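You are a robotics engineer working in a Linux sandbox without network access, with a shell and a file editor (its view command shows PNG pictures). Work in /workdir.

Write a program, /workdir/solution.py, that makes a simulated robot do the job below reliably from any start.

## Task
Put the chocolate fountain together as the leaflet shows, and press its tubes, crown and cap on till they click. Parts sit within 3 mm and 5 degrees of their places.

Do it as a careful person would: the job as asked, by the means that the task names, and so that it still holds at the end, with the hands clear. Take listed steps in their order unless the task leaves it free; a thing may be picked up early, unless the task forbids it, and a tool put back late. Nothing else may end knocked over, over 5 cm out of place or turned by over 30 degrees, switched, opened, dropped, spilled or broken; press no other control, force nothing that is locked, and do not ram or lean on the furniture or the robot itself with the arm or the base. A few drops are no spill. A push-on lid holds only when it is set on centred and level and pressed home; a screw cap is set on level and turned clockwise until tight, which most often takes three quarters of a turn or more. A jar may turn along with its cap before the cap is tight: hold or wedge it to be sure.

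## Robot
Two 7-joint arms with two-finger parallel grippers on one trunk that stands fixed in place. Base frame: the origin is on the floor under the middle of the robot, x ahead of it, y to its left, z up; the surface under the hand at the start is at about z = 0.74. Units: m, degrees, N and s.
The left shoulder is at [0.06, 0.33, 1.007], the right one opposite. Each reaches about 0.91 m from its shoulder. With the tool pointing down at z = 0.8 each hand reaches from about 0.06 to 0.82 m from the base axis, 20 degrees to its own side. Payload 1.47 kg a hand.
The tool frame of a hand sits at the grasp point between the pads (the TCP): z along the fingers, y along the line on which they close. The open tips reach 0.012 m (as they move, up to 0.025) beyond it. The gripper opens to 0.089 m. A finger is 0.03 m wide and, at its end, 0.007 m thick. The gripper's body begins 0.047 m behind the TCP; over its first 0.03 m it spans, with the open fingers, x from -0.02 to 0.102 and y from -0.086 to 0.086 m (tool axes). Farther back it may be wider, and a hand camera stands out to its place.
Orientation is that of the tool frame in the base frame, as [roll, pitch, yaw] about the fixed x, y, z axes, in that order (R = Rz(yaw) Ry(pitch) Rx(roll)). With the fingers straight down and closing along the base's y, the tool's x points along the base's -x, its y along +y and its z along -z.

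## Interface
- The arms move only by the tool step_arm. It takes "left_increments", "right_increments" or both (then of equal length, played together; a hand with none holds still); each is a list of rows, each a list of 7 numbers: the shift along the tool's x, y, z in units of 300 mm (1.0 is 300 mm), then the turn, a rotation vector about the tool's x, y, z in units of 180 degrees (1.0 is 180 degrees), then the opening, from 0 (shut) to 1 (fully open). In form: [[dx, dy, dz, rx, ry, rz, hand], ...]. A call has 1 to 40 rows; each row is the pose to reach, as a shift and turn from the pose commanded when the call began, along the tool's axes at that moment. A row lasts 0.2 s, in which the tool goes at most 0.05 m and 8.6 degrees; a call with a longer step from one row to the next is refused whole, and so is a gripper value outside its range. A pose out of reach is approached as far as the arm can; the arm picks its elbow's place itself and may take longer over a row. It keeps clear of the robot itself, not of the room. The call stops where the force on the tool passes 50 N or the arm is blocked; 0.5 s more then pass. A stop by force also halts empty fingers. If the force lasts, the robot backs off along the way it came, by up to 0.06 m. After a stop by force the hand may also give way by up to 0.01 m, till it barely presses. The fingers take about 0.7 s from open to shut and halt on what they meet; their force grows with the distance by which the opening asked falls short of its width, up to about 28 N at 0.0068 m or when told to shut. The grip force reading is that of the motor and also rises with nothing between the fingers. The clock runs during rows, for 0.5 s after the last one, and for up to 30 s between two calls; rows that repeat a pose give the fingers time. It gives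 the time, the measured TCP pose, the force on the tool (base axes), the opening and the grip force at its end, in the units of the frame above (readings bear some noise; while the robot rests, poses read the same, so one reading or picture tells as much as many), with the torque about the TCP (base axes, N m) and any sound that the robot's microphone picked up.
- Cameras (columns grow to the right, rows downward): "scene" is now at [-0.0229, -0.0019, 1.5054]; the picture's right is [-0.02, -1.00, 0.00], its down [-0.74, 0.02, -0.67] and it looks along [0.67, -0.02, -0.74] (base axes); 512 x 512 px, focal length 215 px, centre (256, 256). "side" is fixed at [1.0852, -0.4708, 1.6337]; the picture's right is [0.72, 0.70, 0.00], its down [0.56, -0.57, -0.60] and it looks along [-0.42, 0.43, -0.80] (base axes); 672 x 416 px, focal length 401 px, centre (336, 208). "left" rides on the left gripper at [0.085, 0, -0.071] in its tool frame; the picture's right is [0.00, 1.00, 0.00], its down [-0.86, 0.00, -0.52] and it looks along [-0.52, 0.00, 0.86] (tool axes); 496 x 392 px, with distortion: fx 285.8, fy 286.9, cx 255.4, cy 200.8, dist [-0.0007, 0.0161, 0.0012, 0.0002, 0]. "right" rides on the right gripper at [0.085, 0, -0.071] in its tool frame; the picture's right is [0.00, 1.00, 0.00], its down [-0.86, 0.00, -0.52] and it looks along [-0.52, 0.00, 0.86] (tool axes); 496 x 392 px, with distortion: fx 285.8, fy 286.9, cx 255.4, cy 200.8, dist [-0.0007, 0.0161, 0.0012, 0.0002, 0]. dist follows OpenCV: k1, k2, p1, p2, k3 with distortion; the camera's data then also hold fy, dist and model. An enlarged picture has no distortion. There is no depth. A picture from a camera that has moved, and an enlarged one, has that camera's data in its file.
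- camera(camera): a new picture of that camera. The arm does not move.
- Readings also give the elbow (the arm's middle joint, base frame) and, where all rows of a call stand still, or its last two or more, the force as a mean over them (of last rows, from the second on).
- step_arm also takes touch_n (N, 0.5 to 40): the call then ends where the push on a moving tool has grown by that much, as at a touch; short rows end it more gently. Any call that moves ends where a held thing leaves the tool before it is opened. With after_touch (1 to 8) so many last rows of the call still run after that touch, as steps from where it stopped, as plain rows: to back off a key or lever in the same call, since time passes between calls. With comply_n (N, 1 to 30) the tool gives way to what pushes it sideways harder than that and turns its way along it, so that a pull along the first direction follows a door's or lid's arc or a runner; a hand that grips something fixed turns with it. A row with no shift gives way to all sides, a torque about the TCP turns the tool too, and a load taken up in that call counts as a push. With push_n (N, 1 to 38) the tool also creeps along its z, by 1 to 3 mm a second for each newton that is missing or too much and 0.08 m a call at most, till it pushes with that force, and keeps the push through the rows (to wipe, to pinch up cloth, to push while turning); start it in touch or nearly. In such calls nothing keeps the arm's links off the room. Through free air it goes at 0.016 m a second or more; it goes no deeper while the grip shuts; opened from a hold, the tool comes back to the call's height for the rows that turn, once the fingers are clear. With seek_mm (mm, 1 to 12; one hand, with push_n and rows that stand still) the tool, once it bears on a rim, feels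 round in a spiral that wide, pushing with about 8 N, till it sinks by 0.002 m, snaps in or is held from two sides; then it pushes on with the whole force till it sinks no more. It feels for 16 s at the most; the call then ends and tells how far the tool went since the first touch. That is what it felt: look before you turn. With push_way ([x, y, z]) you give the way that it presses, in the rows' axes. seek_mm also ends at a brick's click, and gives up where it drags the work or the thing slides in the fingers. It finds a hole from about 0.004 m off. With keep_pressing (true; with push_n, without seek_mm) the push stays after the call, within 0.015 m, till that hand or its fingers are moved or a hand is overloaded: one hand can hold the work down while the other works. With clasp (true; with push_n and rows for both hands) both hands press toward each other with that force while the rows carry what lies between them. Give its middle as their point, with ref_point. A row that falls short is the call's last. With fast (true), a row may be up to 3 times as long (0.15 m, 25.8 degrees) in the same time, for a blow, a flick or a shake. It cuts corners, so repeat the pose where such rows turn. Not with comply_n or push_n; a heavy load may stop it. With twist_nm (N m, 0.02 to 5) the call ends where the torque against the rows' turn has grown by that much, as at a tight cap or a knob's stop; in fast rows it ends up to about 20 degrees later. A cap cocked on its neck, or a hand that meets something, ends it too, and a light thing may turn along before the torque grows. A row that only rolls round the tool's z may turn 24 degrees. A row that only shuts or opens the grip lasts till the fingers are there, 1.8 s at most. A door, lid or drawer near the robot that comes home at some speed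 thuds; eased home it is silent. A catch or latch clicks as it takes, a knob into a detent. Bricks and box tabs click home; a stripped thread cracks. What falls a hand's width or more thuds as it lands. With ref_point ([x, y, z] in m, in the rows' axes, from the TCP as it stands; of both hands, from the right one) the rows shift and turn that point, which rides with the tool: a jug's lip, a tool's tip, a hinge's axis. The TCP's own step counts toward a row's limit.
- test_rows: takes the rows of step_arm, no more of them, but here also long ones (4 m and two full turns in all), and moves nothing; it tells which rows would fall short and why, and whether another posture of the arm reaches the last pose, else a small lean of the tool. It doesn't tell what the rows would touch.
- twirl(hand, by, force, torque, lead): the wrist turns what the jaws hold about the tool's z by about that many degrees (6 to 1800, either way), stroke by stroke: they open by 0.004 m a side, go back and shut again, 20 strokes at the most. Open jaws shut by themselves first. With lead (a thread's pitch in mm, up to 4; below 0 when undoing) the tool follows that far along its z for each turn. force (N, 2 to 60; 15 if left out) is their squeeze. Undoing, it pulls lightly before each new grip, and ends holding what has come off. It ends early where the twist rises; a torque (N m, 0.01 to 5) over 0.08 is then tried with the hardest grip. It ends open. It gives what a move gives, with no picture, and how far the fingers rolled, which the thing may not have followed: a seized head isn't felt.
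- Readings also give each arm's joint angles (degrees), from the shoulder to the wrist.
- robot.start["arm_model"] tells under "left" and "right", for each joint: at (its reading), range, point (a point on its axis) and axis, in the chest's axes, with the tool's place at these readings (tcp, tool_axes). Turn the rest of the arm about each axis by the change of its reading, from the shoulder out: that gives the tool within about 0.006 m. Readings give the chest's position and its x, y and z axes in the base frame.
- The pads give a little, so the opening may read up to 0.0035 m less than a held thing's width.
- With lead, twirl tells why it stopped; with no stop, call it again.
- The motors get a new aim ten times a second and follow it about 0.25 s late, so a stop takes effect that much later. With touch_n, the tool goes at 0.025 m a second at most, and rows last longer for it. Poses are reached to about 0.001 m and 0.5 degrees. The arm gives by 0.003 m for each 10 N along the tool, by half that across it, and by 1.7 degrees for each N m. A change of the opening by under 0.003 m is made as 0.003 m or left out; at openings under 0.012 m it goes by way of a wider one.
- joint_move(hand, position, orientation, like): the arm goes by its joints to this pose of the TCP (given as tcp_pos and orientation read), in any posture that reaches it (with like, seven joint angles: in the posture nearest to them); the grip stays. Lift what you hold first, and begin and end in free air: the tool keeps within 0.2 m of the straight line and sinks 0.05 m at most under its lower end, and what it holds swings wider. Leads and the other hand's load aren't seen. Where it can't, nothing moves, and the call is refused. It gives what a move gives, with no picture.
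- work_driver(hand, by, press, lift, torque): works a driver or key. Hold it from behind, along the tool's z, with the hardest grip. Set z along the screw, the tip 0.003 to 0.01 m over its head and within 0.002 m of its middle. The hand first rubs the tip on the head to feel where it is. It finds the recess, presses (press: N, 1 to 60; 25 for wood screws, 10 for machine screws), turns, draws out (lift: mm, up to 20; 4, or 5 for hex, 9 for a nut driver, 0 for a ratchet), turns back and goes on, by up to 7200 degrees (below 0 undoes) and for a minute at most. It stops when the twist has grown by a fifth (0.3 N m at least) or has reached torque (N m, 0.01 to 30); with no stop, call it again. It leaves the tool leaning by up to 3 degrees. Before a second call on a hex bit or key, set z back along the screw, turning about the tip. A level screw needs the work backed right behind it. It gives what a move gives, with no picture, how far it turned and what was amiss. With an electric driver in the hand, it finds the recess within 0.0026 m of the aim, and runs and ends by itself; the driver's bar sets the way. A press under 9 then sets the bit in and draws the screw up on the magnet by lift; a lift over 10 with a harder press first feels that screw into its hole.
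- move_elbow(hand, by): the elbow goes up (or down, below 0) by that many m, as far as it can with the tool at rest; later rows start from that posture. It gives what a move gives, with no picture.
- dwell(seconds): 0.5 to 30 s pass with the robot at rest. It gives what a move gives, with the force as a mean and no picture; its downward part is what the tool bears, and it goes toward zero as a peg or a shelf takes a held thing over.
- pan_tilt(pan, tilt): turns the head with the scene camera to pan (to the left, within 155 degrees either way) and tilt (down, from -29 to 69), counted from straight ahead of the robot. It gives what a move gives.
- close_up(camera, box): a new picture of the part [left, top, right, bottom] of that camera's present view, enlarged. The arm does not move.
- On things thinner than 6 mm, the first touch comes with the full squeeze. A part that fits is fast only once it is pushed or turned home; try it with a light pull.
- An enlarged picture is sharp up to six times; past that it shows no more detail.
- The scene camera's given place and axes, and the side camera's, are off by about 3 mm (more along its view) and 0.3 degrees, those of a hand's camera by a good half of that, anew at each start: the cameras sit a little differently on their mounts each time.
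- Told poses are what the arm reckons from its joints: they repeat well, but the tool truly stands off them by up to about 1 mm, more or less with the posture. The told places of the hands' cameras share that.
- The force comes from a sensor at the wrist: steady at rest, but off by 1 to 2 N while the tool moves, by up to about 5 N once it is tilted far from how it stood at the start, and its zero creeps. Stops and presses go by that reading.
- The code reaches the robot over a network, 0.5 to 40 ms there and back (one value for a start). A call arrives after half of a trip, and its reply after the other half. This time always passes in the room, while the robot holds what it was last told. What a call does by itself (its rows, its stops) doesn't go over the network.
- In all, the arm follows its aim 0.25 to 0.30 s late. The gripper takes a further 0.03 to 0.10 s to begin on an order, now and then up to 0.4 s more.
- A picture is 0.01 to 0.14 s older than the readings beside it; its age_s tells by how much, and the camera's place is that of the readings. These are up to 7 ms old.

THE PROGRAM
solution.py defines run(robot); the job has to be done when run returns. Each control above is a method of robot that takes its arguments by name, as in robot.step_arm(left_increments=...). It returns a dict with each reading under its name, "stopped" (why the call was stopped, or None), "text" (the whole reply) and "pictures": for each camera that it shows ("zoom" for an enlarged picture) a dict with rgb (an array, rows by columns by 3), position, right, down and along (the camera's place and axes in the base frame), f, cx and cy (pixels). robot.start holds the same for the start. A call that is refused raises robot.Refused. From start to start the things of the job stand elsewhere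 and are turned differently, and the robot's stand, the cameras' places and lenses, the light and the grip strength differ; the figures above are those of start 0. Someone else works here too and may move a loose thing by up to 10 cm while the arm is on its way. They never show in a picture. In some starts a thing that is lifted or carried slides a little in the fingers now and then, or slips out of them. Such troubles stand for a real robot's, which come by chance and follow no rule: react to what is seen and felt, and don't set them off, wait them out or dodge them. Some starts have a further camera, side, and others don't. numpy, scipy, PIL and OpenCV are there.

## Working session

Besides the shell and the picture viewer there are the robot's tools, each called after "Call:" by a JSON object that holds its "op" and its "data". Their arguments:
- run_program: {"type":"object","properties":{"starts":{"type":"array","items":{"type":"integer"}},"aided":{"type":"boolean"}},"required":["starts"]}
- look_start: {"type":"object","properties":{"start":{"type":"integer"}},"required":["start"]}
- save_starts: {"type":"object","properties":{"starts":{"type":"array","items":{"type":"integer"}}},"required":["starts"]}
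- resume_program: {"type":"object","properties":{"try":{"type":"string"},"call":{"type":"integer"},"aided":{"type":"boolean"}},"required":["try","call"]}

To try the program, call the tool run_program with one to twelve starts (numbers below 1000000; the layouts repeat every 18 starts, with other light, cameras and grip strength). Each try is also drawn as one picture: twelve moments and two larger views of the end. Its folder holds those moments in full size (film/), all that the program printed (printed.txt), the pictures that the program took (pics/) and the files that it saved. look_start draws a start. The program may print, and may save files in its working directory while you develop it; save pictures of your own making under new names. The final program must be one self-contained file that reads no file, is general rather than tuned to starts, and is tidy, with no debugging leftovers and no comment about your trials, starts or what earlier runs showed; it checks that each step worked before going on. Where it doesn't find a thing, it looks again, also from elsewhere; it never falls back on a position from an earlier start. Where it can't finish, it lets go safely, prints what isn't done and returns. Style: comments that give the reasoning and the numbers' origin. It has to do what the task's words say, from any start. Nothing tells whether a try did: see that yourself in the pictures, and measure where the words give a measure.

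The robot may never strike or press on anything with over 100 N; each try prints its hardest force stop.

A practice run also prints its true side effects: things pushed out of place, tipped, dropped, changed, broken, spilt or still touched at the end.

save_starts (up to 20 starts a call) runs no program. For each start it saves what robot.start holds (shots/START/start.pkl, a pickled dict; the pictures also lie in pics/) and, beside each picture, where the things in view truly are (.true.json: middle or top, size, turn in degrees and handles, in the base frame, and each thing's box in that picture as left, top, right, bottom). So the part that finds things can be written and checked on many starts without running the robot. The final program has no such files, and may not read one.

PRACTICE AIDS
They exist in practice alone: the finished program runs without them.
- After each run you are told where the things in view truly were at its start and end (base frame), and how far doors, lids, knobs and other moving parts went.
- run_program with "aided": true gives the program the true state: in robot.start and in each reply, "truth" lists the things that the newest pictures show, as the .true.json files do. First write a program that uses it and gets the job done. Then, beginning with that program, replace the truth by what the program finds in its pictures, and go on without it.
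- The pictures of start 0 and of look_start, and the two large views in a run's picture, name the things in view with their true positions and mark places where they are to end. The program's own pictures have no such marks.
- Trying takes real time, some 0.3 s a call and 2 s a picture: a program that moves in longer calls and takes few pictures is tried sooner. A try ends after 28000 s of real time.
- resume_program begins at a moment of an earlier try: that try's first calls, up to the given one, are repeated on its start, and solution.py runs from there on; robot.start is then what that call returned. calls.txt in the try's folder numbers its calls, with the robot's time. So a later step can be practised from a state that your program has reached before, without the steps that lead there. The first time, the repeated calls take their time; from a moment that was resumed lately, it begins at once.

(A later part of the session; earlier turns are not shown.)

```bash
cd /workdir && cat src/30_vision.py src/40_arm.py
```

```text
# ---------------------------------------------------------------------------------------------
# Vision: the parts mirror their surroundings, so they are found by their edges, not their colour
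# ---------------------------------------------------------------------------------------------

class View:
    """One picture, or a mosaic of equally enlarged ones, with the pinhole camera that took it."""

    def __init__(self, pictures, shift=0.0):
        first = pictures[0]
        self.eye, self.f = first["position"] + shift, first["f"]
        self.axes = np.array([first["right"], first["down"], first["along"]])
        centres = np.array([[picture["cx"], picture["cy"]] for picture in pictures])
        self.centre = centres.max(0) - 0.5
        corners, (h, w) = np.round(centres.max(0) - centres).astype(int), first["rgb"].shape[:2]
        self.size = corners.max(0) + [w, h]
        image = np.zeros((self.size[1], self.size[0], 3), np.float32)
        for (u, v), picture in zip(corners, pictures):
            image[v:v + h, u:u + w] = picture["rgb"]
        self.image, self.line_maps = cv2.GaussianBlur(image, (0, 0), 0.7), {}
        self.unexplained = np.ones(self.size[::-1], np.uint8)

    def project(self, points):
        d = (points - self.eye) @ self.axes.T
        return self.f * d[..., :2] / np.maximum(d[..., 2:], 1e-3) + self.centre

    def normals(self, points, tangents):
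        return unit(self.project(points + 1e-5 * tangents) - self.project(points))[:, ::-1] * [1, -1]

    def shows(self, points):
        uv = self.project(points)
        return ((uv > 3) & (uv < self.size - 4)).all(-1)

    def pixel(self, point):
        """The size of a pixel at a point, in m."""
        return max((point - self.eye) @ self.axes[2], 0.01) / self.f

    def read(self, picture, points, *channel):
        """Values of a map that covers the image at any scale, where the points are seen."""
        size = np.array(picture.shape[1::-1])
        cells = np.clip((self.project(points) + 0.5) * (size / self.size), 0, size - 1).astype(int)
        return picture[(cells[..., 1], cells[..., 0], *channel)]

    def lines(self, slack):
        """For each of 8 directions, how clear an edge (0 to 255) lies within slack pixels."""
        level = max(0, round(2 * np.log2(slack / 2.2)))
        if level not in self.line_maps:
            small = cv2.resize(self.image, np.round(self.size / 2 ** (level / 2)).astype(int),
                               interpolation=cv2.INTER_AREA)
            slope = (cv2.Sobel(small, -1, 1, 0) + 1j * cv2.Sobel(small, -1, 0, 1)) / 8
            doubled, power = (slope ** 2).sum(2), (np.abs(slope) ** 2).sum(2) + 1e-6
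            # Noise and wood grain stay under about 4 grey levels a pixel, more in coarser maps.
            strength = power / (power + 3 * (4 + min(level, 4) / 2) ** 2)
            maps = []
            for k in range(8):
                match = np.maximum(2 * (doubled * (-1j) ** (k / 2)).real / power - 1, 0)
                match = cv2.GaussianBlur((255 * strength * match).astype(np.uint8), (0, 0), 0.7)
                maps.append(cv2.GaussianBlur(cv2.dilate(match, np.ones((3, 3), np.uint8)), (0, 0), 1))
            maps = np.stack(maps, -1) * cv2.resize(self.unexplained, small.shape[1::-1])[..., None]
            maps[[0, -1]], maps[:, [0, -1]] = 0, 0
            self.line_maps[level] = maps
        return self.line_maps[level]

    def explain(self, body):
        """Strike out the edges on a body that has been found, so that nothing else is matched to them."""
        cv2.fillConvexPoly(self.unexplained, cv2.convexHull(self.project(body.outline(self.eye)[0]).astype(np.int32)), 0)
        self.line_maps = {}

    def edges(self, uv, normals, span):
        """The best edge within span pixels along each normal: its offset, weight and slant."""
        steps = np.arange(-np.ceil(span) - 1, np.ceil(span) + 1.1, 0.5)
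        at = (uv + np.multiply.outer(range(-2, 3), normals[:, ::-1] * [1, -1]))[:, :, None] + steps[:, None] * normals[:, None]
        strips = np.array([cv2.remap(self.image, strip, None, cv2.INTER_CUBIC, borderMode=cv2.BORDER_REPLICATE)
                           for strip in at.astype(np.float32)])
        rise = (strips[:, :, 2:] - strips[:, :, :-2]).mean(0)
        slope = norm(rise)
        left, peak, right = slope[:, :-2], slope[:, 1:-1], slope[:, 2:]
        slant = np.abs(dot(strips[4, :, 2:-2] - strips[0, :, 2:-2], rise[:, 1:-1])) / (4 * peak ** 2 + 1e-6)
        merit = ((peak >= left) & (peak > right) & (peak > 3.5) & (slant < 0.5)) * np.minimum(peak, 25)
        merit = merit * np.exp(-1.5 * (steps[2:-2] / span) ** 2)
        best = np.arange(len(uv)), merit.argmax(1)
        between = 0.25 * (left - right)[best] / np.minimum((left - 2 * peak + right)[best], -1e-6)
        found = merit[best] > 0
        return found * (steps[2:-2][best[1]] + between), found * np.minimum(peak[best] / 15, 1), slant[best]

    def not_wood(self):
        """A map (0 to 1) of what has another hue than the table, whatever the light's colour."""
        hue = np.log(self.image + 4) @ np.array([[1, 0], [-1, 1], [0, -1]], np.float32)
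        spots = grid(np.arange(0.28, 0.95, 0.01), np.arange(-0.5, 0.5, 0.01), [TABLE]).reshape(-1, 3)
        other = norm(hue - np.median(self.read(hue, spots[self.shows(spots)]), 0)) > 0.3
        return cv2.blur(other.astype(np.float32), (7, 7))

    def shade(self):
        """A map of the brightness against that of the wood round about."""
        grey = cv2.blur(self.image.mean(2), (5, 5))
        wood = (self.not_wood[::8, ::8] < 0.1).astype(np.float32)
        total, weight = (cv2.GaussianBlur(m, (0, 0), self.f / 100) for m in (grey[::8, ::8] * wood, wood))
        return grey / (cv2.resize(total / (weight + 1e-6), self.size) + 1)


def visible_outline(view, bodies, screens):
    """The edge points of the bodies that are in the picture and behind nothing else."""
    found = []
    for body in bodies:
        points, tangents = body.outline(view.eye)
        seen = view.shows(points)
        for other in [*bodies, *screens]:
            if other is not body and seen.any() and may_hide(other, body, view.eye):
                seen[seen] = ~other.hides(points[seen] + 3e-4 * unit(view.eye - points[seen]), view.eye)
        found.append((points[seen], tangents[seen]))
    return [np.concatenate(column) for column in zip(*found)]


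def may_hide(screen, body, eye):
    if isinstance(screen, Balls):
        return True
    halves = [np.degrees(np.arcsin(min(1, b.shape.size / norm(b.centre - eye)))) for b in (screen, body)]
    return angle(screen.centre - eye, body.centre - eye) < sum(halves)


def agreement(view, bodies, screens, shifts, slack):
    """How much of the bodies' outline has an edge within slack (m), for each of the shifts."""
    points, tangents = visible_outline(view, bodies, screens)
    every = max(1, len(points) // 80)
    points, normals = points[::every], view.normals(points, tangents)[::every]
    directions = np.round(np.arctan2(normals[:, 1], normals[:, 0]) * 8 / np.pi).astype(int) % 8
    lines = view.read(view.lines(slack / view.pixel(bodies[0].centre)), points + shifts[:, None], directions)
    return lines.sum(1) / 255 / (len(points) + 5)


def fit(view, bodies, screens, leeway, reach):
    """Move the bodies as one until their outline lies on the picture's edges.

    The rows of leeway are the motions that they may make (a shift, then a turn about the first
    body's middle), each as large as is likely. reach (m) is how far off the outline may start.
    Returns the moved bodies and the share of the outline that lies on an edge of its direction.
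    """
    pivot, pixel = bodies[0].centre, view.pixel(bodies[0].centre)
    # Edges are found to a third of a pixel, and the profiles are good to 0.1 mm.
    noise = max(0.35, 1e-4 / pixel)
    amounts, moved = np.zeros(len(leeway)), bodies
    for span in [*np.geomspace(max(reach / pixel, 6 * noise), 6 * noise, 5), 5 * noise]:
        points, tangents = visible_outline(view, moved, screens)
        if len(points) < 12:
            return moved, 0.0
        uv, normals = view.project(points), view.normals(points, tangents)
        offsets, strength, slant = view.edges(uv, normals, span)
        motions = leeway[:, None, :3] + np.cross(leeway[:, None, 3:], points - moved[0].centre)
        slopes = dot(view.project(points + 1e-3 * motions) - uv, normals).T / 1e-3
        change = np.zeros(len(leeway))
        for _ in range(6):
            # Neighbouring points share their errors: the whole outline counts as 30 measurements.
            weights = strength / (1 + ((offsets - slopes @ change) * 4 / span) ** 2) * 30 / len(uv) / noise ** 2
            change = np.linalg.solve((slopes.T * weights) @ slopes + np.eye(len(leeway)),
                                     (slopes.T * weights) @ offsets - amounts)
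        amounts += change
        motion = amounts @ leeway
        moved = [body.moved(motion[:3], turn_by(motion[3:]), pivot) for body in bodies]
    on_edge = (strength > 0) & (np.abs(offsets - slopes @ change) < 2.5 * noise) & (slant < 0.3)
    return moved, on_edge.sum() / (len(points) + 5)


def motions(shifts=(), turns=()):
    """Rows for a leeway, from shift vectors in m and turn vectors in degrees."""
    return np.array([[*s, 0, 0, 0] for s in shifts] + [[0, 0, 0, *np.radians(t)] for t in turns], float)


# How a thing on the table may be off; height and tilt only make up for the camera's own errors.
ON_TABLE = motions(np.diag([0.01, 0.01, 0.001]), np.diag([0.3, 0.3, 10]))


def settled(seen, resting):
    """The body where it was seen, but at the height and tilt at which it has to rest."""
    rotation = turn_by(turn_vector(seen.R @ resting.R.T) * UP)
    return resting.moved((seen.centre - resting.centre) * LEVEL, rotation)


def locate(view, bodies, screens, leeway, step=0.002):
    """Like fit, but first try all poses within one and a half times the leeway, step (m) apart."""
    def choices(rows, lever):
        counts = (1.5 * norm(rows) * lever / step).astype(int)
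        return grid(*[np.arange(-n, n + 1) * 1.5 / max(n, 1) for n in counts]).reshape(-1, len(rows)) @ rows

    shifts, guesses = choices(leeway[:, :3], 1), []
    for twist in choices(leeway[:, 3:], bodies[0].shape.size):
        turned = [body.moved(0, turn_by(twist), bodies[0].centre) for body in bodies]
        scores = agreement(view, turned, screens, shifts, step / 2)
        guesses.append((scores.max(), [body.moved(shifts[scores.argmax()]) for body in turned]))
    starts = [bodies] + [guess for _, guess in best_of(guesses, 3)]
    return max((fit(view, start, screens, leeway, step) for start in starts), key=lambda result: result[1])


def find(view, shape, places, screens, step=0.004):
    """The best few fits (share of the outline seen, body) of a shape that rests at one of the places."""
    guesses = []
    # Within a 10 cm cell the shape looks much the same, so one outline serves for all of it.
    cells = np.unique(np.floor(places / 0.1), axis=0, return_inverse=True)[1].ravel()
    for cell in np.unique(cells):
        spots, here = places[cells == cell], []
        for R, height in shape.rests():
            body = Body.around(shape, spots.mean(0) + height * UP, R)
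            scores = agreement(view, [body], [], spots - spots.mean(0), step / 2)
            here.append((scores.max(), body.moved(spots[scores.argmax()] - spots.mean(0))))
        guesses += best_of(here, 4)
    fits = [(*fit(view, [body], screens, ON_TABLE, step), body) for _, body in best_of(guesses, 16)]
    return [(share, settled(seen, body)) for (seen,), share, body in fits]


def best_of(scored, count):
    return sorted(scored, key=lambda entry: -entry[0])[:count]


def likely_places(view, name, table, known):
    """The free spots of the table where the picture's colours would suit the thing."""
    shape = SHAPES[name]
    places = grid(*[np.arange(low + 0.01, high - 0.01, 0.004) for low, high in table.T], [TABLE]).reshape(-1, 3)
    lift = UP * min(height for _, height in shape.rests())
    places = places[view.shows((places + lift)[:, None] + shape.size * np.vstack([np.eye(3), -np.eye(3)])).all(1)]
    ring = (places + lift)[:, None] + 0.45 * shape.size * heading(np.arange(0, 360, 45.0))
    if name == "stand":
        suits = np.median(view.read(view.shade, ring), 1) < 0.8
    elif name == "cap":
        suits = darkness(view, places + lift) > 0.45
    elif name == "auger":
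        suits = (view.read(view.not_wood, places + lift) > 0.5) & (view.read(view.shade, places + lift) > 0.6)
    else:
        # Upright steel mirrors the wood near the table, but not at its top.
        rings = [ring, ring - lift + 0.8 * shape.height * UP]
        suits = view.read(view.not_wood, np.array(rings)).mean(2).max(0) > 0.3
    places = places[suits]
    for body in known:
        footprint = body.shape.radius if isinstance(body.shape, Round) else 0
        places = places[(body.distance(places + lift) > 0.008) & (norm((places - body.centre)[:, :2]) > footprint)
                        & ~body.hides(places + lift, view.eye)]
    return places


def darkness(view, centres):
    """How much darker (up to 1) spots of the cap's size are than most of what lies round them.

    Red less most of the blue is low even in the cap's gloss, and stays high in shadows on the wood.
    """
    ring = heading(np.arange(0, 360, 30.0)) @ view.axes
    inner, outer = (view.read(view.image, centres[..., None, :] + r * ring) @ [1, 0, -0.7] for r in (0.0065, 0.021))
    return 1 - np.maximum(inner, 0).mean(-1) / np.maximum(np.quantile(outer, 0.25, -1), 1)


def support(view, name, share, body):
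    """How well the view bears out a fit. Auger and cap show few edges, so their colour counts too."""
    if name == "cap":
        return 0.3 * share + 0.7 * darkness(view, body.centre)
    if name == "auger":
        core = body.p + np.outer(fractions(20) * body.shape.height, body.axis)
        return (share + 0.25) * view.read(view.not_wood, core).mean()
    return share


def find_table(view):
    """The table's extent as [[near x, right y], [far x, left y]], as far as the view shows it."""
    xs, ys = np.arange(0.1, 1.1, 0.005), np.arange(-0.9, 0.9, 0.005)
    spots = grid(xs, ys, [TABLE])[:, :, 0]
    wood = (view.read(view.not_wood, spots) < 0.5) & view.shows(spots)
    rows, columns = wood.mean(1), wood.mean(0)
    return np.array([xs[rows > 0.4 * rows.max()][[0, -1]], ys[columns > 0.4 * columns.max()][[0, -1]]]).T


def find_leaflet(view):
    """The leaflet's stand: a board with wood before it and beside it, and none on it."""
    inside, outside = [], []
    for gap in (0.002, 0.006, 0.015):
        for y in np.linspace(-0.2, 0.2, 15):
            inside.append([0.45 * gap, y, 0.9 * gap])
            outside.append([-gap, y, 0])
        for side, up in itertools.product((-1, 1), (0.01, 0.03, 0.05)):
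            inside.append([0.45 * up, side * (0.21 - gap), 0.9 * up])
            outside.append([0.45 * up, side * (0.21 + gap), 0.9 * up])
    other = view.not_wood
    score, p, yaw = 0.0, np.array([0.8, 0.0, TABLE]), 0.0
    for step, depth, width, yaws in ((0.01, 0.3, 0.6, range(-42, 43, 3)), (0.002, 0.02, 0.03, np.arange(-4, 4.1, 0.5))):
        spots = p + grid(np.arange(-depth, depth, step), np.arange(-width, width, step), [0]).reshape(-1, 1, 3)
        for trial in yaw + np.array(yaws):
            on, off = (view.read(other, spots + points @ turn(UP, trial).T).mean(1) for points in (inside, outside))
            best = np.argmax(on - off)
            if on[best] - off[best] > score:
                score, p, yaw = on[best] - off[best], spots[best, 0], trial
    return Body(LEAFLET, p, turn(UP, yaw))


# ---------------------------------------------------------------------------------------------
# The arms
# ---------------------------------------------------------------------------------------------

FULL_OPENING = 0.0888
PAD_BALLS = 40
ROLLS = np.arange(-172.0, 173.0, 8.0)
# What a hand camera sees of a finger, from the inner edge of its tip (mm; the corners are rounded).
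FINGERS = {side: Block([(x, side * y, z) for x in (-15, 14.2) for y, z in ((0, -1.5), (7.7, -1.5), (8.7, -38.6), (0, -38.6))])
           for side in (1, -1)}
# Balls that cover the right arm in the head camera's pictures: link, place in its frame, radius (mm).
LINK_BALLS = np.array([
    (0, 0, 0, -150, 60), (0, 0, 0, -80, 65), (0, 0, 0, 0, 70),
    (1, 0, 0, 55, 65), (1, 0, -90, 60, 65), (1, 0, -105, 0, 62), (1, 0, -165, 20, 62),
    (2, 5, 10, -65, 58), (2, 45, 25, -5, 64),
    (3, 0, 0, 40, 60), (3, 38, -32, 42, 58), (3, 28, -65, 35, 56), (3, 75, -65, 42, 56), (3, 60, -55, 0, 58),
    (3, 55, -115, 25, 56), (3, 77, -135, 5, 54),
    (4, 0, 5, -150, 52), (4, 0, 25, -110, 55), (4, 0, 40, -55, 52), (4, 0, 40, 0, 52),
    (5, 0, 0, 0, 48), (5, 36, 0, -20, 48), (5, 72, 0, -35, 48), (5, 70, -5, 0, 48), (5, 70, 40, -10, 50)])

# held: the part in the tool frame. fits: whether it can be put on the fountain when held like this.
Grasp = collections.namedtuple("Grasp", "cost held width fits")


class Setback(Exception):
    """A step didn't work; the part is looked for and tried again."""


def fingertip(width):
    """How far the tips reach beyond the TCP: they swing on 55 mm links, upright at 18 mm opening."""
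    return np.sqrt(0.055 ** 2 - (width / 2 - 0.00894) ** 2) - 0.030


def hand_balls(width):
    """Balls (centres in the tool frame, radii) that fill the pads, links, body and camera of a hand."""
    y, tip = 500 * width, 1000 * fingertip(width)
    balls = [(x, side * (y + 4), tip - back, 4) for side in (1, -1)
             for x in np.linspace(-11, 11, 4) for back in np.linspace(4, 34, 5)]
    knuckle_y, knuckle_z = 45 + 0.73 * y, -38 - 0.62 * y
    for side in (1, -1):
        balls += [(x, side * (y + 11), tip - back, 9) for x in (-5, 5) for back in (42, 54, 66)]
        balls += [(0, side * knuckle_y, knuckle_z, 9), (0, side * (knuckle_y + y + 14) / 2, (knuckle_z + tip - 40) / 2, 9)]
        balls += [(side * 14, aside, -54, 8) for aside in range(-40, 41, 16)]
        balls += [(0, side * 20, -80, 30), (0, side * 8, -108, 38), (0, side * 8, -135, 38), (87, side * 5, -81, 17),
                  (-48, side * 6, -92, 11), (-48, side * 6, -110, 11)]
    balls += [(65, 0, -100, 13), (48, 0, -112, 13), (0, -40, -163, 15), (0, 0, -170, 42)]
    balls = np.array(balls) / 1000
    return balls[:, :3], balls[:, 3]


def load_balls(body):
    """Balls that wrap a carried part: a string along its axis and a ring round its widest edge."""
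    shape = body.shape
    r, z = shape.rz[shape.rz[:, 0].argmax()]
    ring = r * heading(np.arange(0, 360, 20.0)) + z * UP
    string = np.outer(np.linspace(0, shape.height, 8), UP)
    return body.p + np.vstack([ring, string]) @ body.R.T, np.r_[np.full(18, r / 6), np.full(8, min(r, 0.02))]


class Arm:
    """One arm: its last readings, its load (a name, and held as a body in the tool frame), its moves."""

    def __init__(self, robot, hand):
        self.robot, self.hand, self.kinematics = robot, hand, Kinematics(robot.start, hand)
        self.clicks = 0
        self.note(robot.start)
        self.opening, self.load, self.held = self.width, None, None

    def note(self, reply):
        self.p, self.q, self.force, self.width = (np.array(reply[f"{self.hand}_{key}"])[()]
                                                  for key in ("tcp_pos", "joint angles", "ft_force", "width"))
        self.R = Rotation.from_euler("xyz", reply[f"{self.hand}_orientation"], degrees=True).as_matrix()
        self.clicks += bool(re.search(r"^heard.*(snap|click)", reply["text"], re.MULTILINE))
        return reply

    def glide(self, p=None, R=None, opening=None, speed=0.2, rest=0, **options):
        """Move the tool in a straight line, then stay there for rest rows. Returns why it stopped short, if so."""
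        shift = np.zeros(3) if p is None else (p - self.p) @ self.R
        twist = np.zeros(3) if R is None else np.degrees(turn_vector(self.R.T @ R))
        self.opening = self.opening if opening is None else opening
        count = int(np.ceil(max(min(norm(shift) / (0.2 * speed), 40 - rest), norm(twist) / 7, 1)))
        rows = [[*(shift * s / 0.3).tolist(), *(twist * s / 180).tolist(), float(min(self.opening / FULL_OPENING, 1))]
                for s in [*np.linspace(0, 1, count + 1)[1:], *[1] * rest]]
        return self.note(self.robot.step_arm(**{f"{self.hand}_increments": rows}, **options))["stopped"]

    def swing(self, q):
        """Move by the joints to the posture q. With a load, long moves may be refused: they are halved."""
        origins, axes = self.kinematics.frames(q)
        orientation = Rotation.from_matrix(axes[0, -1]).as_euler("xyz", degrees=True)
        try:
            reply = self.robot.joint_move(hand=self.hand, position=origins[0, -1].tolist(),
                                          orientation=orientation.tolist(), like=q.tolist())
        except self.robot.Refused:
            if effort(q - self.q) < 8:
                raise Setback("the robot refuses the way") from None
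            self.swing((self.q + q) / 2)
            return self.swing(q)
        if self.note(reply)["stopped"]:
            raise Setback("the arm was stopped on its way")

    def is_shut(self):
        return self.width < 0.004

    def grasp(self):
        return Grasp(0, self.held, self.width, True)

    def carried(self):
        return self.held.out_of(self.p, self.R)

    def fingers(self):
        return [Body(shape, np.array([0, side * self.width / 2, fingertip(self.width)]), np.eye(3)).out_of(self.p, self.R)
                for side, shape in FINGERS.items()]

    def link_balls(self, q):
        """Balls from the shoulder over the elbow to the wrist, for postures q (n, 7)."""
        origins, axes = self.kinematics.frames(q)
        link, centres = LINK_BALLS[:, 0], LINK_BALLS[:, 1:4] / 1000
        # The left arm is the right one's mirror image; sideways is z and y by turns along the arm.
        centres[np.arange(len(link)), 1 + link % 2] *= self.kinematics.sign[0]
        return origins[:, link] + np.einsum("nbij,bj->nbi", axes[:, link], centres), LINK_BALLS[:, 4] / 1000

    def balls(self, q):
        """Balls for the whole arm with its hand and its load, for postures q (n, 7)."""
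        origins, axes = self.kinematics.frames(q)
        groups = [hand_balls(self.width)] + ([load_balls(self.held)] if self.held else [])
        groups = [self.link_balls(q)] + [(origins[:, -1:] + centres @ axes[:, -1].transpose(0, 2, 1), radii)
                                         for centres, radii in groups]
        return np.concatenate([centres for centres, _ in groups], 1), np.concatenate([radii for _, radii in groups])

    def heap(self):
        centres, radii = self.balls(self.q)
        count = len(radii) - (len(load_balls(self.held)[1]) if self.held else 0)
        return Balls(centres[0, :count], radii[:count])
```

```bash
cd /workdir && cat src/50_plan.py src/60_scene.py
```

```text
# ---------------------------------------------------------------------------------------------
# Planning: grasps, the arm's stance for each, and the way there
# ---------------------------------------------------------------------------------------------

PARK = np.array([-30.0, -38, 0, 122, 0, 85])  # the first six joints: the hand is out of the head's view
PLAY = 0.006       # room between each open pad and the part
APPROACH = 0.10    # length of the straight approach along the fingers
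LIFT = 0.08        # height of the straight lift off the table
LEAST_GAP = 0.003  # to anything that is not to be touched; the hand cameras measure to about 1 mm

# p, R: the tool at the part. first, last: the postures before and after the straight moves there.
Stance = collections.namedtuple("Stance", "cost p R first last")
Plan = collections.namedtuple("Plan", "cost arm grasp stance")


@functools.cache
def grasps(name):
    """The ways to hold a part across its axis, best first.

    lean is the angle between the fingers and the part's axis. At -45 degrees the hand passes by
    the auger and its camera looks at the joint from the side, so leans near that are preferred.
    """
    found = []
    for index, (radius, stop, end) in enumerate(np.array(BANDS[name]) / 1000):
        side, tip = np.sign(end - stop), np.array([0, 0, fingertip(2 * radius)])
        for lean in np.arange(-105, 105.1, 7.5):
            R = turn([0, 1, 0], 180 - lean)
            way, aside = R[:, 2], R[:, 0] * (-1 if lean > 0 else 1)
            lowest = min(way @ [x, 0, z] for x in (-0.015, 0.015) for z in (0, -0.038))
            for offset in np.arange(-0.0125, 0.008, 0.0025):
                start = offset * aside + lowest * way
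                line = start + np.outer(np.arange(0, abs(end - stop), 0.0005), way)
                # The line of contact counts in full where it lies 4 mm or more inside the pad.
                inside = np.minimum(0.015 - np.abs(line[:, 0]), 0.019 - np.abs(line[:, 2] + 0.019))
                contact = np.clip(inside / 0.004, 0, 1)
                if contact.sum() * 0.0005 > 0.005 and inside.max() > 0.004:
                    held = Body(SHAPES[name], tip + start - side * stop * way, R @ turn([0, 1, 0], 90 - 90 * side))
                    cost = 6 * (1 - contact.mean()) + abs(lean + 45) / 60 + 2 * shortfall(inside.max(), 0.01)
                    found.append(Grasp(cost, held, 2 * radius, index == 0))
    if name == "cap":
        # Held end to end, the cap can be fetched with the hand leaning far over, as from under the basin.
        shape = SHAPES[name]
        for x, end in itertools.product((-0.0105, 0, 0.0105), (-90, 90)):
            centre = np.array([x, 0, fingertip(shape.height) - 0.0045])
            found.append(Grasp(6, Body.around(shape, centre, turn([1, 0, 0], end)), shape.height, False))
    return sorted(found, key=lambda grasp: grasp.cost)


def presses(name):
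    """The ways to set the fingertips on a part, in the form of grasps: flat, or by a corner."""
    width, height = np.array(CLICKING[name]) / 1000
    for lean in (0, -15, 15, -30, 30, -45, -60, 75):
        R = turn([0, 1, 0], 180 - lean)
        corner = np.array([-0.015 * np.sign(lean), 0, fingertip(width)])
        yield Grasp((lean != 0) + abs(lean) / 40, Body(SHAPES[name], corner - height * R[:, 2], R), width, False)


def shortfall(value, enough):
    """A cost that rises from 0, where the value is enough, to 1, where it is nil."""
    return np.maximum(1 - value / enough, 0) ** 2


def effort(change):
    """The size of a change of posture; the joints near the hand sweep less room."""
    return norm(change * [1, 1, 0.8, 0.8, 0.5, 0.5, 0.25])


class Room:
    """All that one arm has to keep clear of: bodies, the other arm, table, wall and head pole."""

    def __init__(self, arm, bodies, other_arm, wall):
        self.arm, self.bodies, self.wall = arm, bodies, wall
        # Only one arm works at a time; the other is parked, with its hand turned any way.
        q = np.r_[PARK, 0]
        (centres,), radii = other_arm.link_balls(q)
        (origins,), (axes,) = other_arm.kinematics.frames(q)
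        hand = origins[-1] - np.outer([0.01, 0.08, 0.16, 0.24], axes[-1, :, 2])
        self.others = Balls(np.vstack([centres, hand]), np.r_[radii + 0.01, 0.07, 0.11, 0.07, 0.07])

    def gaps(self, centres, radii):
        """The least gap for each set of balls (n, m, 3)."""
        # The table's height is known better than the places of things: 2 mm less room will do.
        gaps = np.minimum.reduce([centres[..., 2] - TABLE + 0.002, centres[..., 1] - self.wall,
                                  norm(centres[..., :2] - [-0.05, 0]) - 0.08, centres[..., 0] + 0.3])
        low, high = centres.min((0, 1)) - 0.1, centres.max((0, 1)) + 0.1
        for body in self.bodies:
            if norm(np.clip(body.centre, low, high) - body.centre) < body.shape.size:
                gaps = np.minimum(gaps, body.distance(centres))
        for centre, radius in zip(self.others.centres, self.others.radii):
            if norm(np.clip(centre, low, high) - centre) < radius:
                gaps = np.minimum(gaps, norm(centres - centre) - radius)
        return (gaps - radii).min(-1)

    @staticmethod
    def own_gaps(centres, radii):
        """The gap between the hand with its load and its own arm up to the elbow."""
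        inner, outer = np.flatnonzero(LINK_BALLS[:, 0] < 4), np.arange(len(LINK_BALLS), len(radii), 3)
        gaps = norm(centres[:, outer, None] - centres[:, None, inner]) - radii[outer, None] - radii[inner]
        return gaps.min((1, 2))

    def posture_gaps(self, q):
        balls = self.arm.balls(q)
        return np.minimum(self.gaps(*balls), self.own_gaps(*balls))

    def poses(self, grasp, body, rise):
        """The tool's free poses round the part's axis, with their costs."""
        R = body.R @ grasp.held.R.T
        if body.lying:
            under, fingers = unit(np.cross(body.axis, np.cross(body.axis, UP))), R[:, 2]
            R = turn(body.axis, np.degrees(np.arctan2(np.cross(fingers, under) @ body.axis, fingers @ under))) @ R
        spins = np.arange(-60, 61, 5) if body.lying else np.arange(0, 360, 10)
        R = turn(body.axis, spins) @ R
        p = body.p - R @ grasp.held.p
        centres, radii = hand_balls(min(grasp.width + 2 * PLAY, FULL_OPENING))
        gaps = np.full(len(p), (grasp.held.distance(centres) - radii)[PAD_BALLS:].min() + 0.002)
        gaps[norm(p - LINKS[6][2] * R[:, :, 2] - self.arm.kinematics.shoulder) > 0.73] = 0
        # Steps of 20 mm are short enough that no rim slips between two places of the hand's body.
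        way_in = np.linspace(p, p - APPROACH * R[:, :, 2], 6)
        for at in [*way_in, *np.linspace(p, p + rise * UP, round(rise / 0.02) + 1)[1:]]:
            free = gaps > LEAST_GAP
            if free.any():
                balls = at[free, None] + centres @ R[free].transpose(0, 2, 1)
                gaps[free] = np.minimum(gaps[free], self.gaps(balls, radii))
        free = gaps > LEAST_GAP
        return (6 * shortfall(gaps, 0.014) + body.lying * (spins / 35) ** 2)[free], p[free], R[free]

    def strain(self, q):
        """The cost of joints near their ends or turning far, for n moves given as postures (m, n, 7)."""
        margin = np.minimum(q - self.arm.kinematics.low, self.arm.kinematics.high - q).min((0, -1))
        stride = np.ptp(q, axis=0).max(-1)
        return np.where((margin > 4) & (stride < 75), 4 * shortfall(margin, 25) + (stride / 60) ** 2, np.inf)

    def stance(self, grasp, body, near, drop=None, travel=1 / 200):
        """The best way to take a part at body, or to bring it there from drop above and leave it."""
        kinematics = self.arm.kinematics
        cost, p, R = self.poses(grasp, body, drop or LIFT)
        if not len(p):
            return None
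        way = [p - APPROACH * R[:, :, 2], p, p + (drop or LIFT) * UP][::-1 if drop else 1]
        # Sift the postures as if the last joint kept still, then follow the best ones as the robot would.
        q = np.array([kinematics.postures(at, R, np.tile(ROLLS, (len(p), 1))) for at in way])
        cost = cost[:, None] + travel * norm(q[0] - near)
        rough = cost + self.strain(q)
        i, j = np.unravel_index(np.argsort(rough, None)[:min(80, np.isfinite(rough).sum())], rough.shape)
        if not len(i):
            return None
        q = q[:1, i, j]
        for at in way[1:]:
            q = np.concatenate([q, kinematics.follow(q[-1], at[i], R[i])])
        some = q[[0, 2, 5, 7, 10]].reshape(-1, 7)
        room = np.minimum(self.gaps(*self.arm.link_balls(some)), self.own_gaps(*self.arm.balls(some)))
        room = room.reshape(5, -1).min(0)
        cost = np.where(room > 0.02, cost[i, j] + self.strain(q) + 9 * shortfall(room, 0.06), np.inf)
        k = cost.argmin()
        return Stance(cost[k], p[i[k]], R[i[k]], q[0, k], q[-1, k]) if np.isfinite(cost[k]) else None

    def route(self, goal):
        """Postures that lead to the goal: straight if that is free, else the shortest of a few detours."""
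        ends, dice = np.array([self.arm.q, goal]), np.random.default_rng(0)
        end_gaps = self.posture_gaps(ends)

        def free(a, b):
            # The arm strays from the planned line, so it keeps its distance except near the two ends.
            q = np.linspace(a, b, int(effort(b - a) / 2) + 2)
            allowed = (end_gaps - 0.003 + 0.001 * effort(q[:, None] - ends)).min(1)
            return (self.posture_gaps(q) >= np.minimum(allowed, distance)).all()

        for distance in (0.04, 0.02):
            if free(*ends):
                return ends
            paths = [self.detour(ends, free, dice) for _ in range(6)]
            if any(paths):
                return min(filter(None, paths), key=lambda path: (effort(np.diff(path, axis=0)) + 10).sum())
        raise Setback("there is no free way for the arm")

    def detour(self, ends, free, dice):
        """Grow a tree of free moves from each end, ever wider round the straight line, till they meet."""
        kinematics, trees = self.arm.kinematics, [[[end]] for end in ends]
        for attempt in range(400):
            q = ends[0] + dice.random() * (ends[1] - ends[0]) + dice.normal(0, 10 + attempt / 8, 7)
            q = np.clip(q, kinematics.low + 6, kinematics.high - 6)
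            mine, theirs = trees[attempt % 2], trees[1 - attempt % 2]
            branch = min(mine, key=lambda path: effort(path[-1] - q))
            q = branch[-1] + (q - branch[-1]) * min(1, 40 / effort(q - branch[-1]))
            if free(branch[-1], q):
                mine.append(branch + [q])
                other = min(theirs, key=lambda path: effort(path[-1] - q))
                if free(q, other[-1]):
                    path = (mine[-1] + other[::-1])[::1 - 2 * (attempt % 2)]
                    kept = [0]
                    while kept[-1] < len(path) - 1:
                        kept.append(next(k for k in range(len(path) - 1, 0, -1)
                                         if k == kept[-1] + 1 or free(path[kept[-1]], path[k])))
                    return [path[k] for k in kept]
        return None


def best_plan(rooms, choices, body, target=None, rise=LIFT):
    """The cheapest way for any of the arms to take a part at body and, if given, to leave it at target.

    Where there is none, the plan has no arm and an infinite cost.
    """
    best = Plan(np.inf, None, None, None)
    for grasp, room in itertools.product(choices, rooms):
        if grasp.cost + 1 < best.cost:
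            take = room.stance(grasp, body, room.arm.q)
            if take and grasp.cost + take.cost < best.cost:
                leave = room.stance(grasp, target, take.last, rise) if target else take._replace(cost=0)
                if leave and grasp.cost + take.cost + leave.cost < best.cost:
                    best = Plan(grasp.cost + take.cost + leave.cost, room.arm, grasp, take)
    return best


# ---------------------------------------------------------------------------------------------
# Keeping track of where things are
# ---------------------------------------------------------------------------------------------

SEEN = 0.4   # the share of an outline that has to lie on edges; chance matches mostly stay under it
SURE = 0.52  # a thing that is found with less than this is looked at from elsewhere too


class Scene:
    """What stands where, and the looking that keeps this true."""

    def __init__(self, robot, arms):
        self.robot, self.arms = robot, {arm.hand: arm for arm in arms}
        self.things, self.sure, self.fitted = {}, {}, ["base"]
        self.table, self.wall = None, -0.68
        # Each camera as a view in the frame that it rides in, and how far it sits off its told place.
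        self.lenses, self.offsets = {}, {name: np.zeros(3) for name in ("scene", *HANDS)}
        for hand, arm in self.arms.items():
            lens = self.lenses[hand] = View([robot.start["pictures"][hand]])
            lens.eye, lens.axes = (lens.eye - arm.p) @ arm.R, lens.axes @ arm.R

    def frame(self, camera):
        return (self.arms[camera].p, self.arms[camera].R) if camera in HANDS else (np.zeros(3), np.eye(3))

    def shoot(self, camera, boxes):
        pictures = [self.robot.close_up(camera=camera, box=[int(v) for v in box])["pictures"]["zoom"] for box in boxes]
        return View(pictures, self.frame(camera)[1] @ self.offsets[camera])

    def look(self, camera, point=None, radius=None):
        """A view of the ball round a point, enlarged six times at most; without one, the whole view."""
        (p, R), lens = self.frame(camera), self.lenses[camera]
        if point is None:
            return self.shoot(camera, [[0, 0, *lens.size]])
        point = (point - p) @ R
        size = lens.size * np.clip(2 * radius / lens.pixel(point) / lens.size[1], 1 / 6, 1)
        corner = np.clip(lens.project(point) - size / 2, 0, lens.size - size)
        return self.shoot(camera, [np.round([*corner, *(corner + size)])])

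    def mosaic(self, camera):
        """The camera's whole view, enlarged twice."""
        half = self.lenses[camera].size // 2
        return self.shoot(camera, [[*at, *(at + half)] for at in half * grid([0, 1], [0, 1]).reshape(-1, 2)])

    def overview(self):
        """The table in reach of the arms, as a mosaic from the head with about a pixel to the mm."""
        if "scene" not in self.lenses:
            self.robot.pan_tilt(pan=0, tilt=50)
            self.lenses["scene"] = View([self.robot.camera(camera="scene")["pictures"]["scene"]])
        lens = self.lenses["scene"]
        corners = lens.project(grid([0.25, 1.05], [-0.64, 0.6], [TABLE, TABLE + 0.03]).reshape(-1, 3))
        low, high, side = corners.min(0), corners.max(0), int(0.46 * lens.f)
        counts = np.minimum(np.ceil((high - low) / side - 0.1), lens.size // side).astype(int)
        first = np.clip((low + high - counts * side) / 2, 0, lens.size - counts * side).astype(int)
        tiles = first + side * grid(*map(range, counts)).reshape(-1, 2)
        view = self.shoot("scene", [[*at, *(at + side)] for at in tiles])
        if self.table is None:
            self.table, self.things["leaflet"] = find_table(view), find_leaflet(view)
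            # A wall runs some 0.18 m beyond the table's right edge.
            self.wall = self.table[0, 1] - 0.14
        return view

    def find(self, name):
        if name not in self.things:
            raise Setback(f"the {name} isn't to be seen")
        return self.things[name]

    def others(self, *names):
        return [body for name, body in self.things.items() if name not in names]

    def screens(self, *names):
        """All that can hide the named things."""
        loads = [arm.carried() for arm in self.arms.values() if arm.held]
        return self.others(*names) + loads + [arm.heap() for arm in self.arms.values()]

    def seat(self, name):
        return Body(SHAPES[name], self.things["base"].p + SEATS[name] * UP, np.eye(3))

    def calibrate(self, arm):
        """The fingers are where the hand is, so where they seem to be tells the camera's true place."""
        fingers = arm.fingers()
        seen, share = locate(self.look(arm.hand), fingers, [], motions(0.003 * np.eye(3)), 0.003)
        if share > SEEN:
            self.offsets[arm.hand] += (fingers[0].p - seen[0].p) @ arm.R
        return share > SEEN

    def missing(self):
        loads = [arm.load for arm in self.arms.values()]
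        return [name for name in SHAPES if name not in self.things and name not in loads]

    def due(self):
        return next((name for name in SEATS if name not in self.fitted), None)

    def obstacles(self, *without):
        """All but the named things. If the part that is due isn't seen, it may well be on the fountain."""
        unseen = "base" in self.things and self.due() in self.missing()
        return self.others(*without) + ([self.seat(self.due())] if unseen else [])

    def loose(self):
        return [name for name in SHAPES if name in self.things and name not in self.fitted]

    def in_sight(self, view, name):
        body = self.things[name]
        return len(visible_outline(view, [body], self.screens(name))[0]) > 0.55 * len(body.outline(view.eye)[0])

    def forget(self, name):
        self.fitted.remove(name)
        del self.things[name]

    def shift(self, names, by):
        for name in names:
            self.things[name] = self.things[name].moved(by)

    # ----- The whole table

    def survey(self, view):
        """Confirm the things that the view shows, and search it for those that aren't where they were."""
        if "base" in self.things:
            self.follow_fountain(view)
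            if self.due() in self.missing():
                self.see_on_fountain(view, self.due())
        for name in self.loose():
            if self.in_sight(view, name):
                body = self.things.pop(name)
                (seen,), share = locate(view, [body], self.screens(), 0.7 * ON_TABLE, 0.004)
                # What hasn't moved keeps its pose, which may have been measured from closer by.
                moved = norm((seen.centre - body.centre) * LEVEL) > 0.004
                self.accept(name, support(view, name, share, seen) + 0.05, settled(seen, body) if moved else body)
        for body in self.others("stand"):
            view.explain(body)
        for name in self.missing():
            if self.accept(name, *self.search(view, name)):
                view.explain(self.things[name])

    def accept(self, name, share, body):
        if share > SEEN:
            self.things[name] = body
        self.sure[name] = share > SURE
        return share > SEEN

    def search(self, view, name):
        """The best match in the view for a thing, with the share of its outline that is seen."""
        if name == "auger" and "stand" in self.things:
            share, body = self.auger_on(view, self.things["stand"])
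            if share > SEEN:
                return share, body
        places = likely_places(view, name, self.table, self.others())
        for arm in self.arms.values():
            places = places[~arm.heap().hides(places, view.eye)]
        found = find(view, SHAPES[name], places, self.screens())
        found = [(support(view, name, share, body), body) for share, body in found]
        if name == "stand" and "auger" not in self.fitted:
            # A plain brown block is easily mistaken; the auger that stands on it is not.
            found = [(share + self.auger_on(view, body)[0], body) for share, body in found]
        return best_of([*found, (0.0, None)], 1)[0]

    def auger_on(self, view, stand):
        auger = Body(SHAPES["auger"], stand.p + stand.shape.height * UP, np.eye(3))
        leeway = motions(0.002 * np.eye(3)[:2], 0.3 * np.eye(3)[:2])
        (seen,), share = fit(view, [auger], self.screens("auger", "stand"), leeway, 0.003)
        return support(view, "auger", share, seen), settled(seen, auger)

    # ----- The fountain

    def fountain_error(self, view, leeway=0.006):
        """How far the fountain seems to stand from where it is thought to, or None if it isn't seen."""
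        # The auger may lean by a degree on its pin, so it is left out.
        bodies = [self.things[name] for name in self.fitted if name != "auger"]
        screens, step = self.screens(*self.fitted), max(0.002, leeway / 25)
        seen, share = locate(view, bodies, screens, motions(np.diag([leeway, leeway, 0.001])), step)
        if share > SEEN and len(visible_outline(view, seen, screens)[0]) > 45:
            return seen[0].p - bodies[0].p
        return None

    def follow_fountain(self, view):
        """Tell whether someone has moved the fountain, and if so, note where to."""
        for leeway in (0.006, 0.08):
            error = self.fountain_error(view, leeway)
            if error is not None and norm(error * LEVEL) < 0.005:
                return False
        if error is not None:
            self.shift(self.fitted, error * LEVEL)
        return error is not None

    def see_fountain(self, arm, name):
        """Measure the place for a part with the camera that has measured the part: its errors cancel."""
        error = self.fountain_error(self.look(arm.hand, self.seat(name).p, 0.05))
        if error is not None:
            self.shift(self.fitted, error * LEVEL)

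    def see_on_fountain(self, view, name):
        """Look for a part on its seat, where it counts as fitted, or hanging askew above that."""
        seat, screens = self.seat(name), self.screens(name)
        (home,), share = locate(view, [seat], screens, motions(np.diag([0.0007, 0.0007, 0.002]), np.eye(3)[:2]))
        # A part either slides all the way down or is caught on a rim, 9 mm or more over its seat.
        there = share > SEEN - 0.1 and norm(home.p - seat.p) < 0.005 and angle(home.axis, UP) < 4
        if darkness(view, seat.centre) > SEEN if name == "cap" else there:
            self.things[name] = seat
            self.fitted.append(name)
            return
        leeway = motions(np.diag([0.005, 0.005, 0.012]), 10 * np.eye(3)[:2])
        (askew,), share = locate(view, [seat.moved(0.016 * UP)], screens, leeway, 0.003)
        if min(share, support(view, name, share, askew)) > SURE:
            self.accept(name, share, askew)

    # ----- Single parts, from close by

    def see_part(self, arm, name):
        """Measure a part. Returns it as the camera sees it, which may be a little over or under its rest."""
        body = self.things.pop(name)
        view = self.look(arm.hand, body.centre, 1.2 * body.shape.size + 0.012)
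        results = [(*self.measure(view, name, body), body)]
        # From afar the cap is hardly more than a dark spot, so all its ways to rest are tried.
        if name == "cap" or results[0][1] < SEEN:
            rests = [Body.around(body.shape, body.foot() + height * UP, R) for R, height in body.shape.rests(30)]
            results += [(*self.measure(view, name, rest), rest) for rest in rests]
        seen, share, body = max(results, key=lambda result: result[1])
        if share < SEEN:
            raise Setback(f"the {name} isn't where it was")
        self.things[name] = settled(seen, body)
        return seen

    def see_neighbours(self, arm, name):
        """Measure the things beside a part too, as the hand may have to pass them by a few mm."""
        near = [other for other in self.loose()
                if other != name and self.things[other].distance(self.things[name].centre) < 0.1]
        view = self.look(arm.hand) if near else None
        for other in near:
            seen, share = self.measure(view, other, self.things[other])
            if share > SURE and self.in_sight(view, other):
                self.things[other] = settled(seen, self.things[other])

    def measure(self, view, name, body):
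        turns = np.diag([0.3, 0.3, 10]) if body.lying or name == "stand" else 0.3 * np.eye(3)
        (seen,), share = locate(view, [body], self.screens(name), motions(np.diag([0.01, 0.01, 0.001]), turns))
        return seen, share

    def see_load(self, arm):
        """Measure how the part sits in the hand: it can slide and swivel in the plane of the pads."""
        body, screens = arm.carried(), self.others() + [arm.heap()]
        view = self.look(arm.hand, body.centre, 1.2 * body.shape.size + 0.008)
        results = []
        for slide, swivel in ((0.002, 0.2), (0.008, 12)):
            leeway = motions(np.diag([slide, 0.0007, slide]) @ arm.R.T, np.diag([0.5, swivel, 0.5]) @ arm.R.T)
            results.append(locate(view, [body], screens, leeway, 0.0015))
        ((still,), still_share), ((free,), free_share) = results
        # Depth and lean toward the camera show only faintly, so a change has to earn its place.
        seen, share = (free, free_share) if free_share > still_share + 0.02 else (still, still_share)
        if share < SEEN - 0.1:
            raise Setback(f"the {arm.load} isn't seen in the hand")
        arm.held = seen.into(arm.p, arm.R)
```

```bash
cd /workdir && cat dev/debug.py && cat lg.py && grep -n "seek" runs/025_start214/log.txt | head -20
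```

```text
# ---- development wrapper (not part of the final program) ----
import pickle, traceback, sys, time, builtins
np.set_printoptions(precision=2, suppress=True, linewidth=170)
KEEP = True; _log = None; _n = [0]; _t = [0.]
def print(*a):
    builtins.print('%6.1f' % _t[0], *a, file=_log, flush=True)
def _f(v, k=1): return '[' + ' '.join('%.*f' % (k, x) for x in v) + ']'
def _draw(view, before, after, screens, tag):
    sc = 2 if view.size[0] < 600 else 1
    im = cv2.resize(np.clip(view.image[..., ::-1], 0, 255).astype(np.uint8), None, fx=sc, fy=sc, interpolation=cv2.INTER_CUBIC)
    if after:
        P, _ = visible_outline(view, after, screens)
        for p in view.project(P): cv2.circle(im, tuple(np.round(((p + .5) * sc - .5) * 16).astype(int)), 16 * sc, (0, 255, 0), -1, cv2.LINE_AA, 4)
    if view.axes[1, 2] > 0: im = im[::-1, ::-1]
    _n[0] += 1
    if view.size[0] < 600 and KEEP: pickle.dump((view.image.astype(np.float16), view.eye, view.axes, view.f, view.centre, [(_name(b), b.p, b.R) for b in before], [(_name(b), b.p, b.R) for b in after], [(s.centres, s.radii) if isinstance(s, Balls) else (_name(s), s.p, s.R) for s in screens]), open('v%03d.pkl' % _n[0], 'wb'))
    cv2.imwrite('v%03d_%s.jpg' % (_n[0], tag), im); return _n[0]
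def _name(b): return next((n for n, s in SHAPES.items() if s is b.shape), 'x').replace(' ', '')
_locate = locate; _last = [0, 0, 0]
def locate(view, bodies, screens, leeway, *a, **k):
    r = _locate(view, bodies, screens, leeway, *a, **k); f = sys._getframe(1)
    while f.f_code.co_name.startswith('<'): f = f.f_back
    who = f.f_code.co_name
    n = 0 if view.size[0] > 600 or (who == 'measure' and view is _last[0] and _name(bodies[0]) == _last[1] and r[1] < _last[2] + .03) else _draw(view, bodies, r[0], screens, who + '_' + _name(bodies[0]))
    if n: _last[:] = view, _name(bodies[0]), r[1]
    if n or view.size[0] > 600: print('  v%d %s %s share %.2f n %d shift %s turn %.1f' % (n, who, _name(bodies[0]), r[1], len(visible_outline(view, r[0], screens)[0]), _f((r[0][0].centre - bodies[0].centre) * 1000), angle(r[0][0].axis, bodies[0].axis)))
    return r
_survey = Scene.survey
def _sv(self, view, *a, **k):
    r = _survey(self, view, *a, **k); print('  v%d survey; missing' % _draw(view, 0, list(self.things.values()), [], 'survey'), [n for n in SHAPES if n not in self.things]); return r
Scene.survey = _sv
class _Robot:
    def __init__(s, r): s._r = r; s.start = r.start; s.Refused = r.Refused; s.n = 0
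    def __getattr__(s, name):
        def call(**k):
            s.n += 1
            try: r = getattr(s._r, name)(**k)
            except s.Refused as e: print('#%d !! REFUSED' % s.n, name, _f(k.get('like', []), 0), e); raise
            if 'time' in r and name not in ('camera', 'close_up'):
                _t[0] = r['time']; h = k.get('hand') or ('left' if 'left_increments' in k else 'right')
                pickle.dump((s.n, name, h, k, r[h + '_joint angles'], r[h + '_tcp_pos'], r[h + '_orientation'], r['stopped']), open('calls.pkl', 'ab'))
                extra = [l for l in r['text'].split('\n') if l and not l.startswith(('left_', 'right_', 'left joints', 'right joints', 'time', 'chest', 'head', 'hardest press'))]
                d = _f(np.array(k[h + '_increments'][-1][:3]) * 300) if name == 'step_arm' else ('dq %.0f' % np.abs(np.array(k['like']) - r[h + '_joint angles']).max() if 'like' in k else '')
                print('#%d' % s.n, name[:5], h[0], d, {a: b for a, b in k.items() if a in ('touch_n', 'push_n', 'seek_mm', 'comply_n')} or '', 'p', _f(np.array(r[h + '_tcp_pos']) * 1000), 'F', _f(r[h + '_ft_force']), 'w %.1f' % (r[h + '_width'] * 1000), _f(r[h + '_joint angles'], 0) if name != 'step_arm' else '', ' | '.join(extra).replace('the force on the tool changed by as much as was asked; the commanded pose is now the pose reached','touch')[:330])
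            return r
        return call
def _wrap(name):
    f = getattr(Job, name, None)
    if f is None: return
    def g(self, *a, **k):
        print('==', name, *[x for x in a if isinstance(x, str)], *['lean %.0f' % np.degrees(np.arctan2(x.held.axis[0], -x.held.axis[2])) for x in a if isinstance(x, Grasp)])
        pickle.dump((name, self.robot.n, {n: (b.p, b.R) for n, b in self.scene.things.items()}, self.scene.table, list(self.scene.fitted), dict(self.scene.offsets), [(x.q, x.width, x.load, x.held and (x.held.p, x.held.R)) for x in self.arms]), open('states.pkl', 'ab'))
        try: return f(self, *a, **k)
        except Setback as e: print('!! SETBACK in', name, e); raise
    setattr(Job, name, g)
for _m in ('pick', 'put', 'set_down', 'press', 'look_around', 'let_go', 'press_down', 'put_back', 'get_bearings'): _wrap(_m)
_run = run
def run(robot):
    global _log
    _log = open('log.txt', 'w'); _n[0] = 0; t0 = time.process_time()
    try: _run(_Robot(robot))
    except Exception: print(traceback.format_exc()); builtins.print(traceback.format_exc()[-120:])
    L = open('log.txt').read().split('\n')
    builtins.print('t %.0f cpu %.0f clicks %d seeks %d' % (_t[0], time.process_time() - t0, sum('snap' in l and '#' in l for l in L), sum('seek_mm' in l for l in L)), '; '.join(l[7:90].replace('SETBACK in ', '') if 'leant' not in l else l[7:12] + l[l.index('leant') - 14:] for l in L if ('!!' in l and 'REFUSED joint' not in l) or 'Not done' in l or 'Stopped:' in l or 'together' in l or 'leant' in l)[:500])
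import sys,re,glob
f=sorted(glob.glob('runs/%s*/log.txt'%sys.argv[1]))[0] if '_' not in sys.argv[1] else 'runs/%s_start%s/log.txt'%tuple(sys.argv[1].split('_'))
L=open(f).read().split('\n'); on=len(sys.argv)<3; out=[]; n=int(sys.argv[4]) if len(sys.argv)>4 else 200
for l in L:
    if not on and sys.argv[2] in l: on=True
    elif on and len(sys.argv)>3 and sys.argv[3] in l: break
    if on:
        l=re.sub(r'\s+',' ',l[7:]); l=re.sub(r'stopped in row \d+ \(\w+ hand\): the force on the tool changed by as much as was asked[^|]*','TOUCH',l)
        l=re.sub(r"step_ |[{}']|_n: ",'',l)
        if l.startswith('gap') and out: out[-1]=re.sub(r' p \[.*?\]','',out[-1])+' '+l
        else: out.append(l)
print('\n'.join(out[:n]))
85: 122.9 #80 step_ r [0.0 0.0 0.0] {'push_n': 8, 'seek_mm': 4} p [375.5 67.4 959.9] F [0.5 -0.1 8.9] w 17.6  the right tool went since the first touch: [0.0003, -0.0006, -0.0002]
89: 141.5 #83 step_ r [0.0 0.0 0.0] {'push_n': 8, 'seek_mm': 4} p [375.4 66.2 959.4] F [1.0 0.5 6.7] w 17.6  the right tool went since the first touch: [0.0007, -0.0012, 0.0]
93: 160.2 #86 step_ r [0.0 0.0 0.0] {'push_n': 8, 'seek_mm': 4} p [374.7 67.6 959.3] F [1.1 -0.2 8.4] w 17.6  the right tool went since the first touch: [-0.0005, 0.0005, -0.0002]
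97: 178.8 #89 step_ r [0.0 0.0 0.0] {'push_n': 8, 'seek_mm': 4} p [374.3 61.8 959.9] F [1.4 -0.4 6.4] w 17.6  the right tool went since the first touch: [-0.0017, -0.004, 0.0003]
101: 197.4 #92 step_ r [0.0 0.0 0.0] {'push_n': 8, 'seek_mm': 4} p [374.1 61.7 959.7] F [-1.5 1.4 7.6] w 17.6  the right tool went since the first touch: [0.0004, 0.0003, -0.0001]
```

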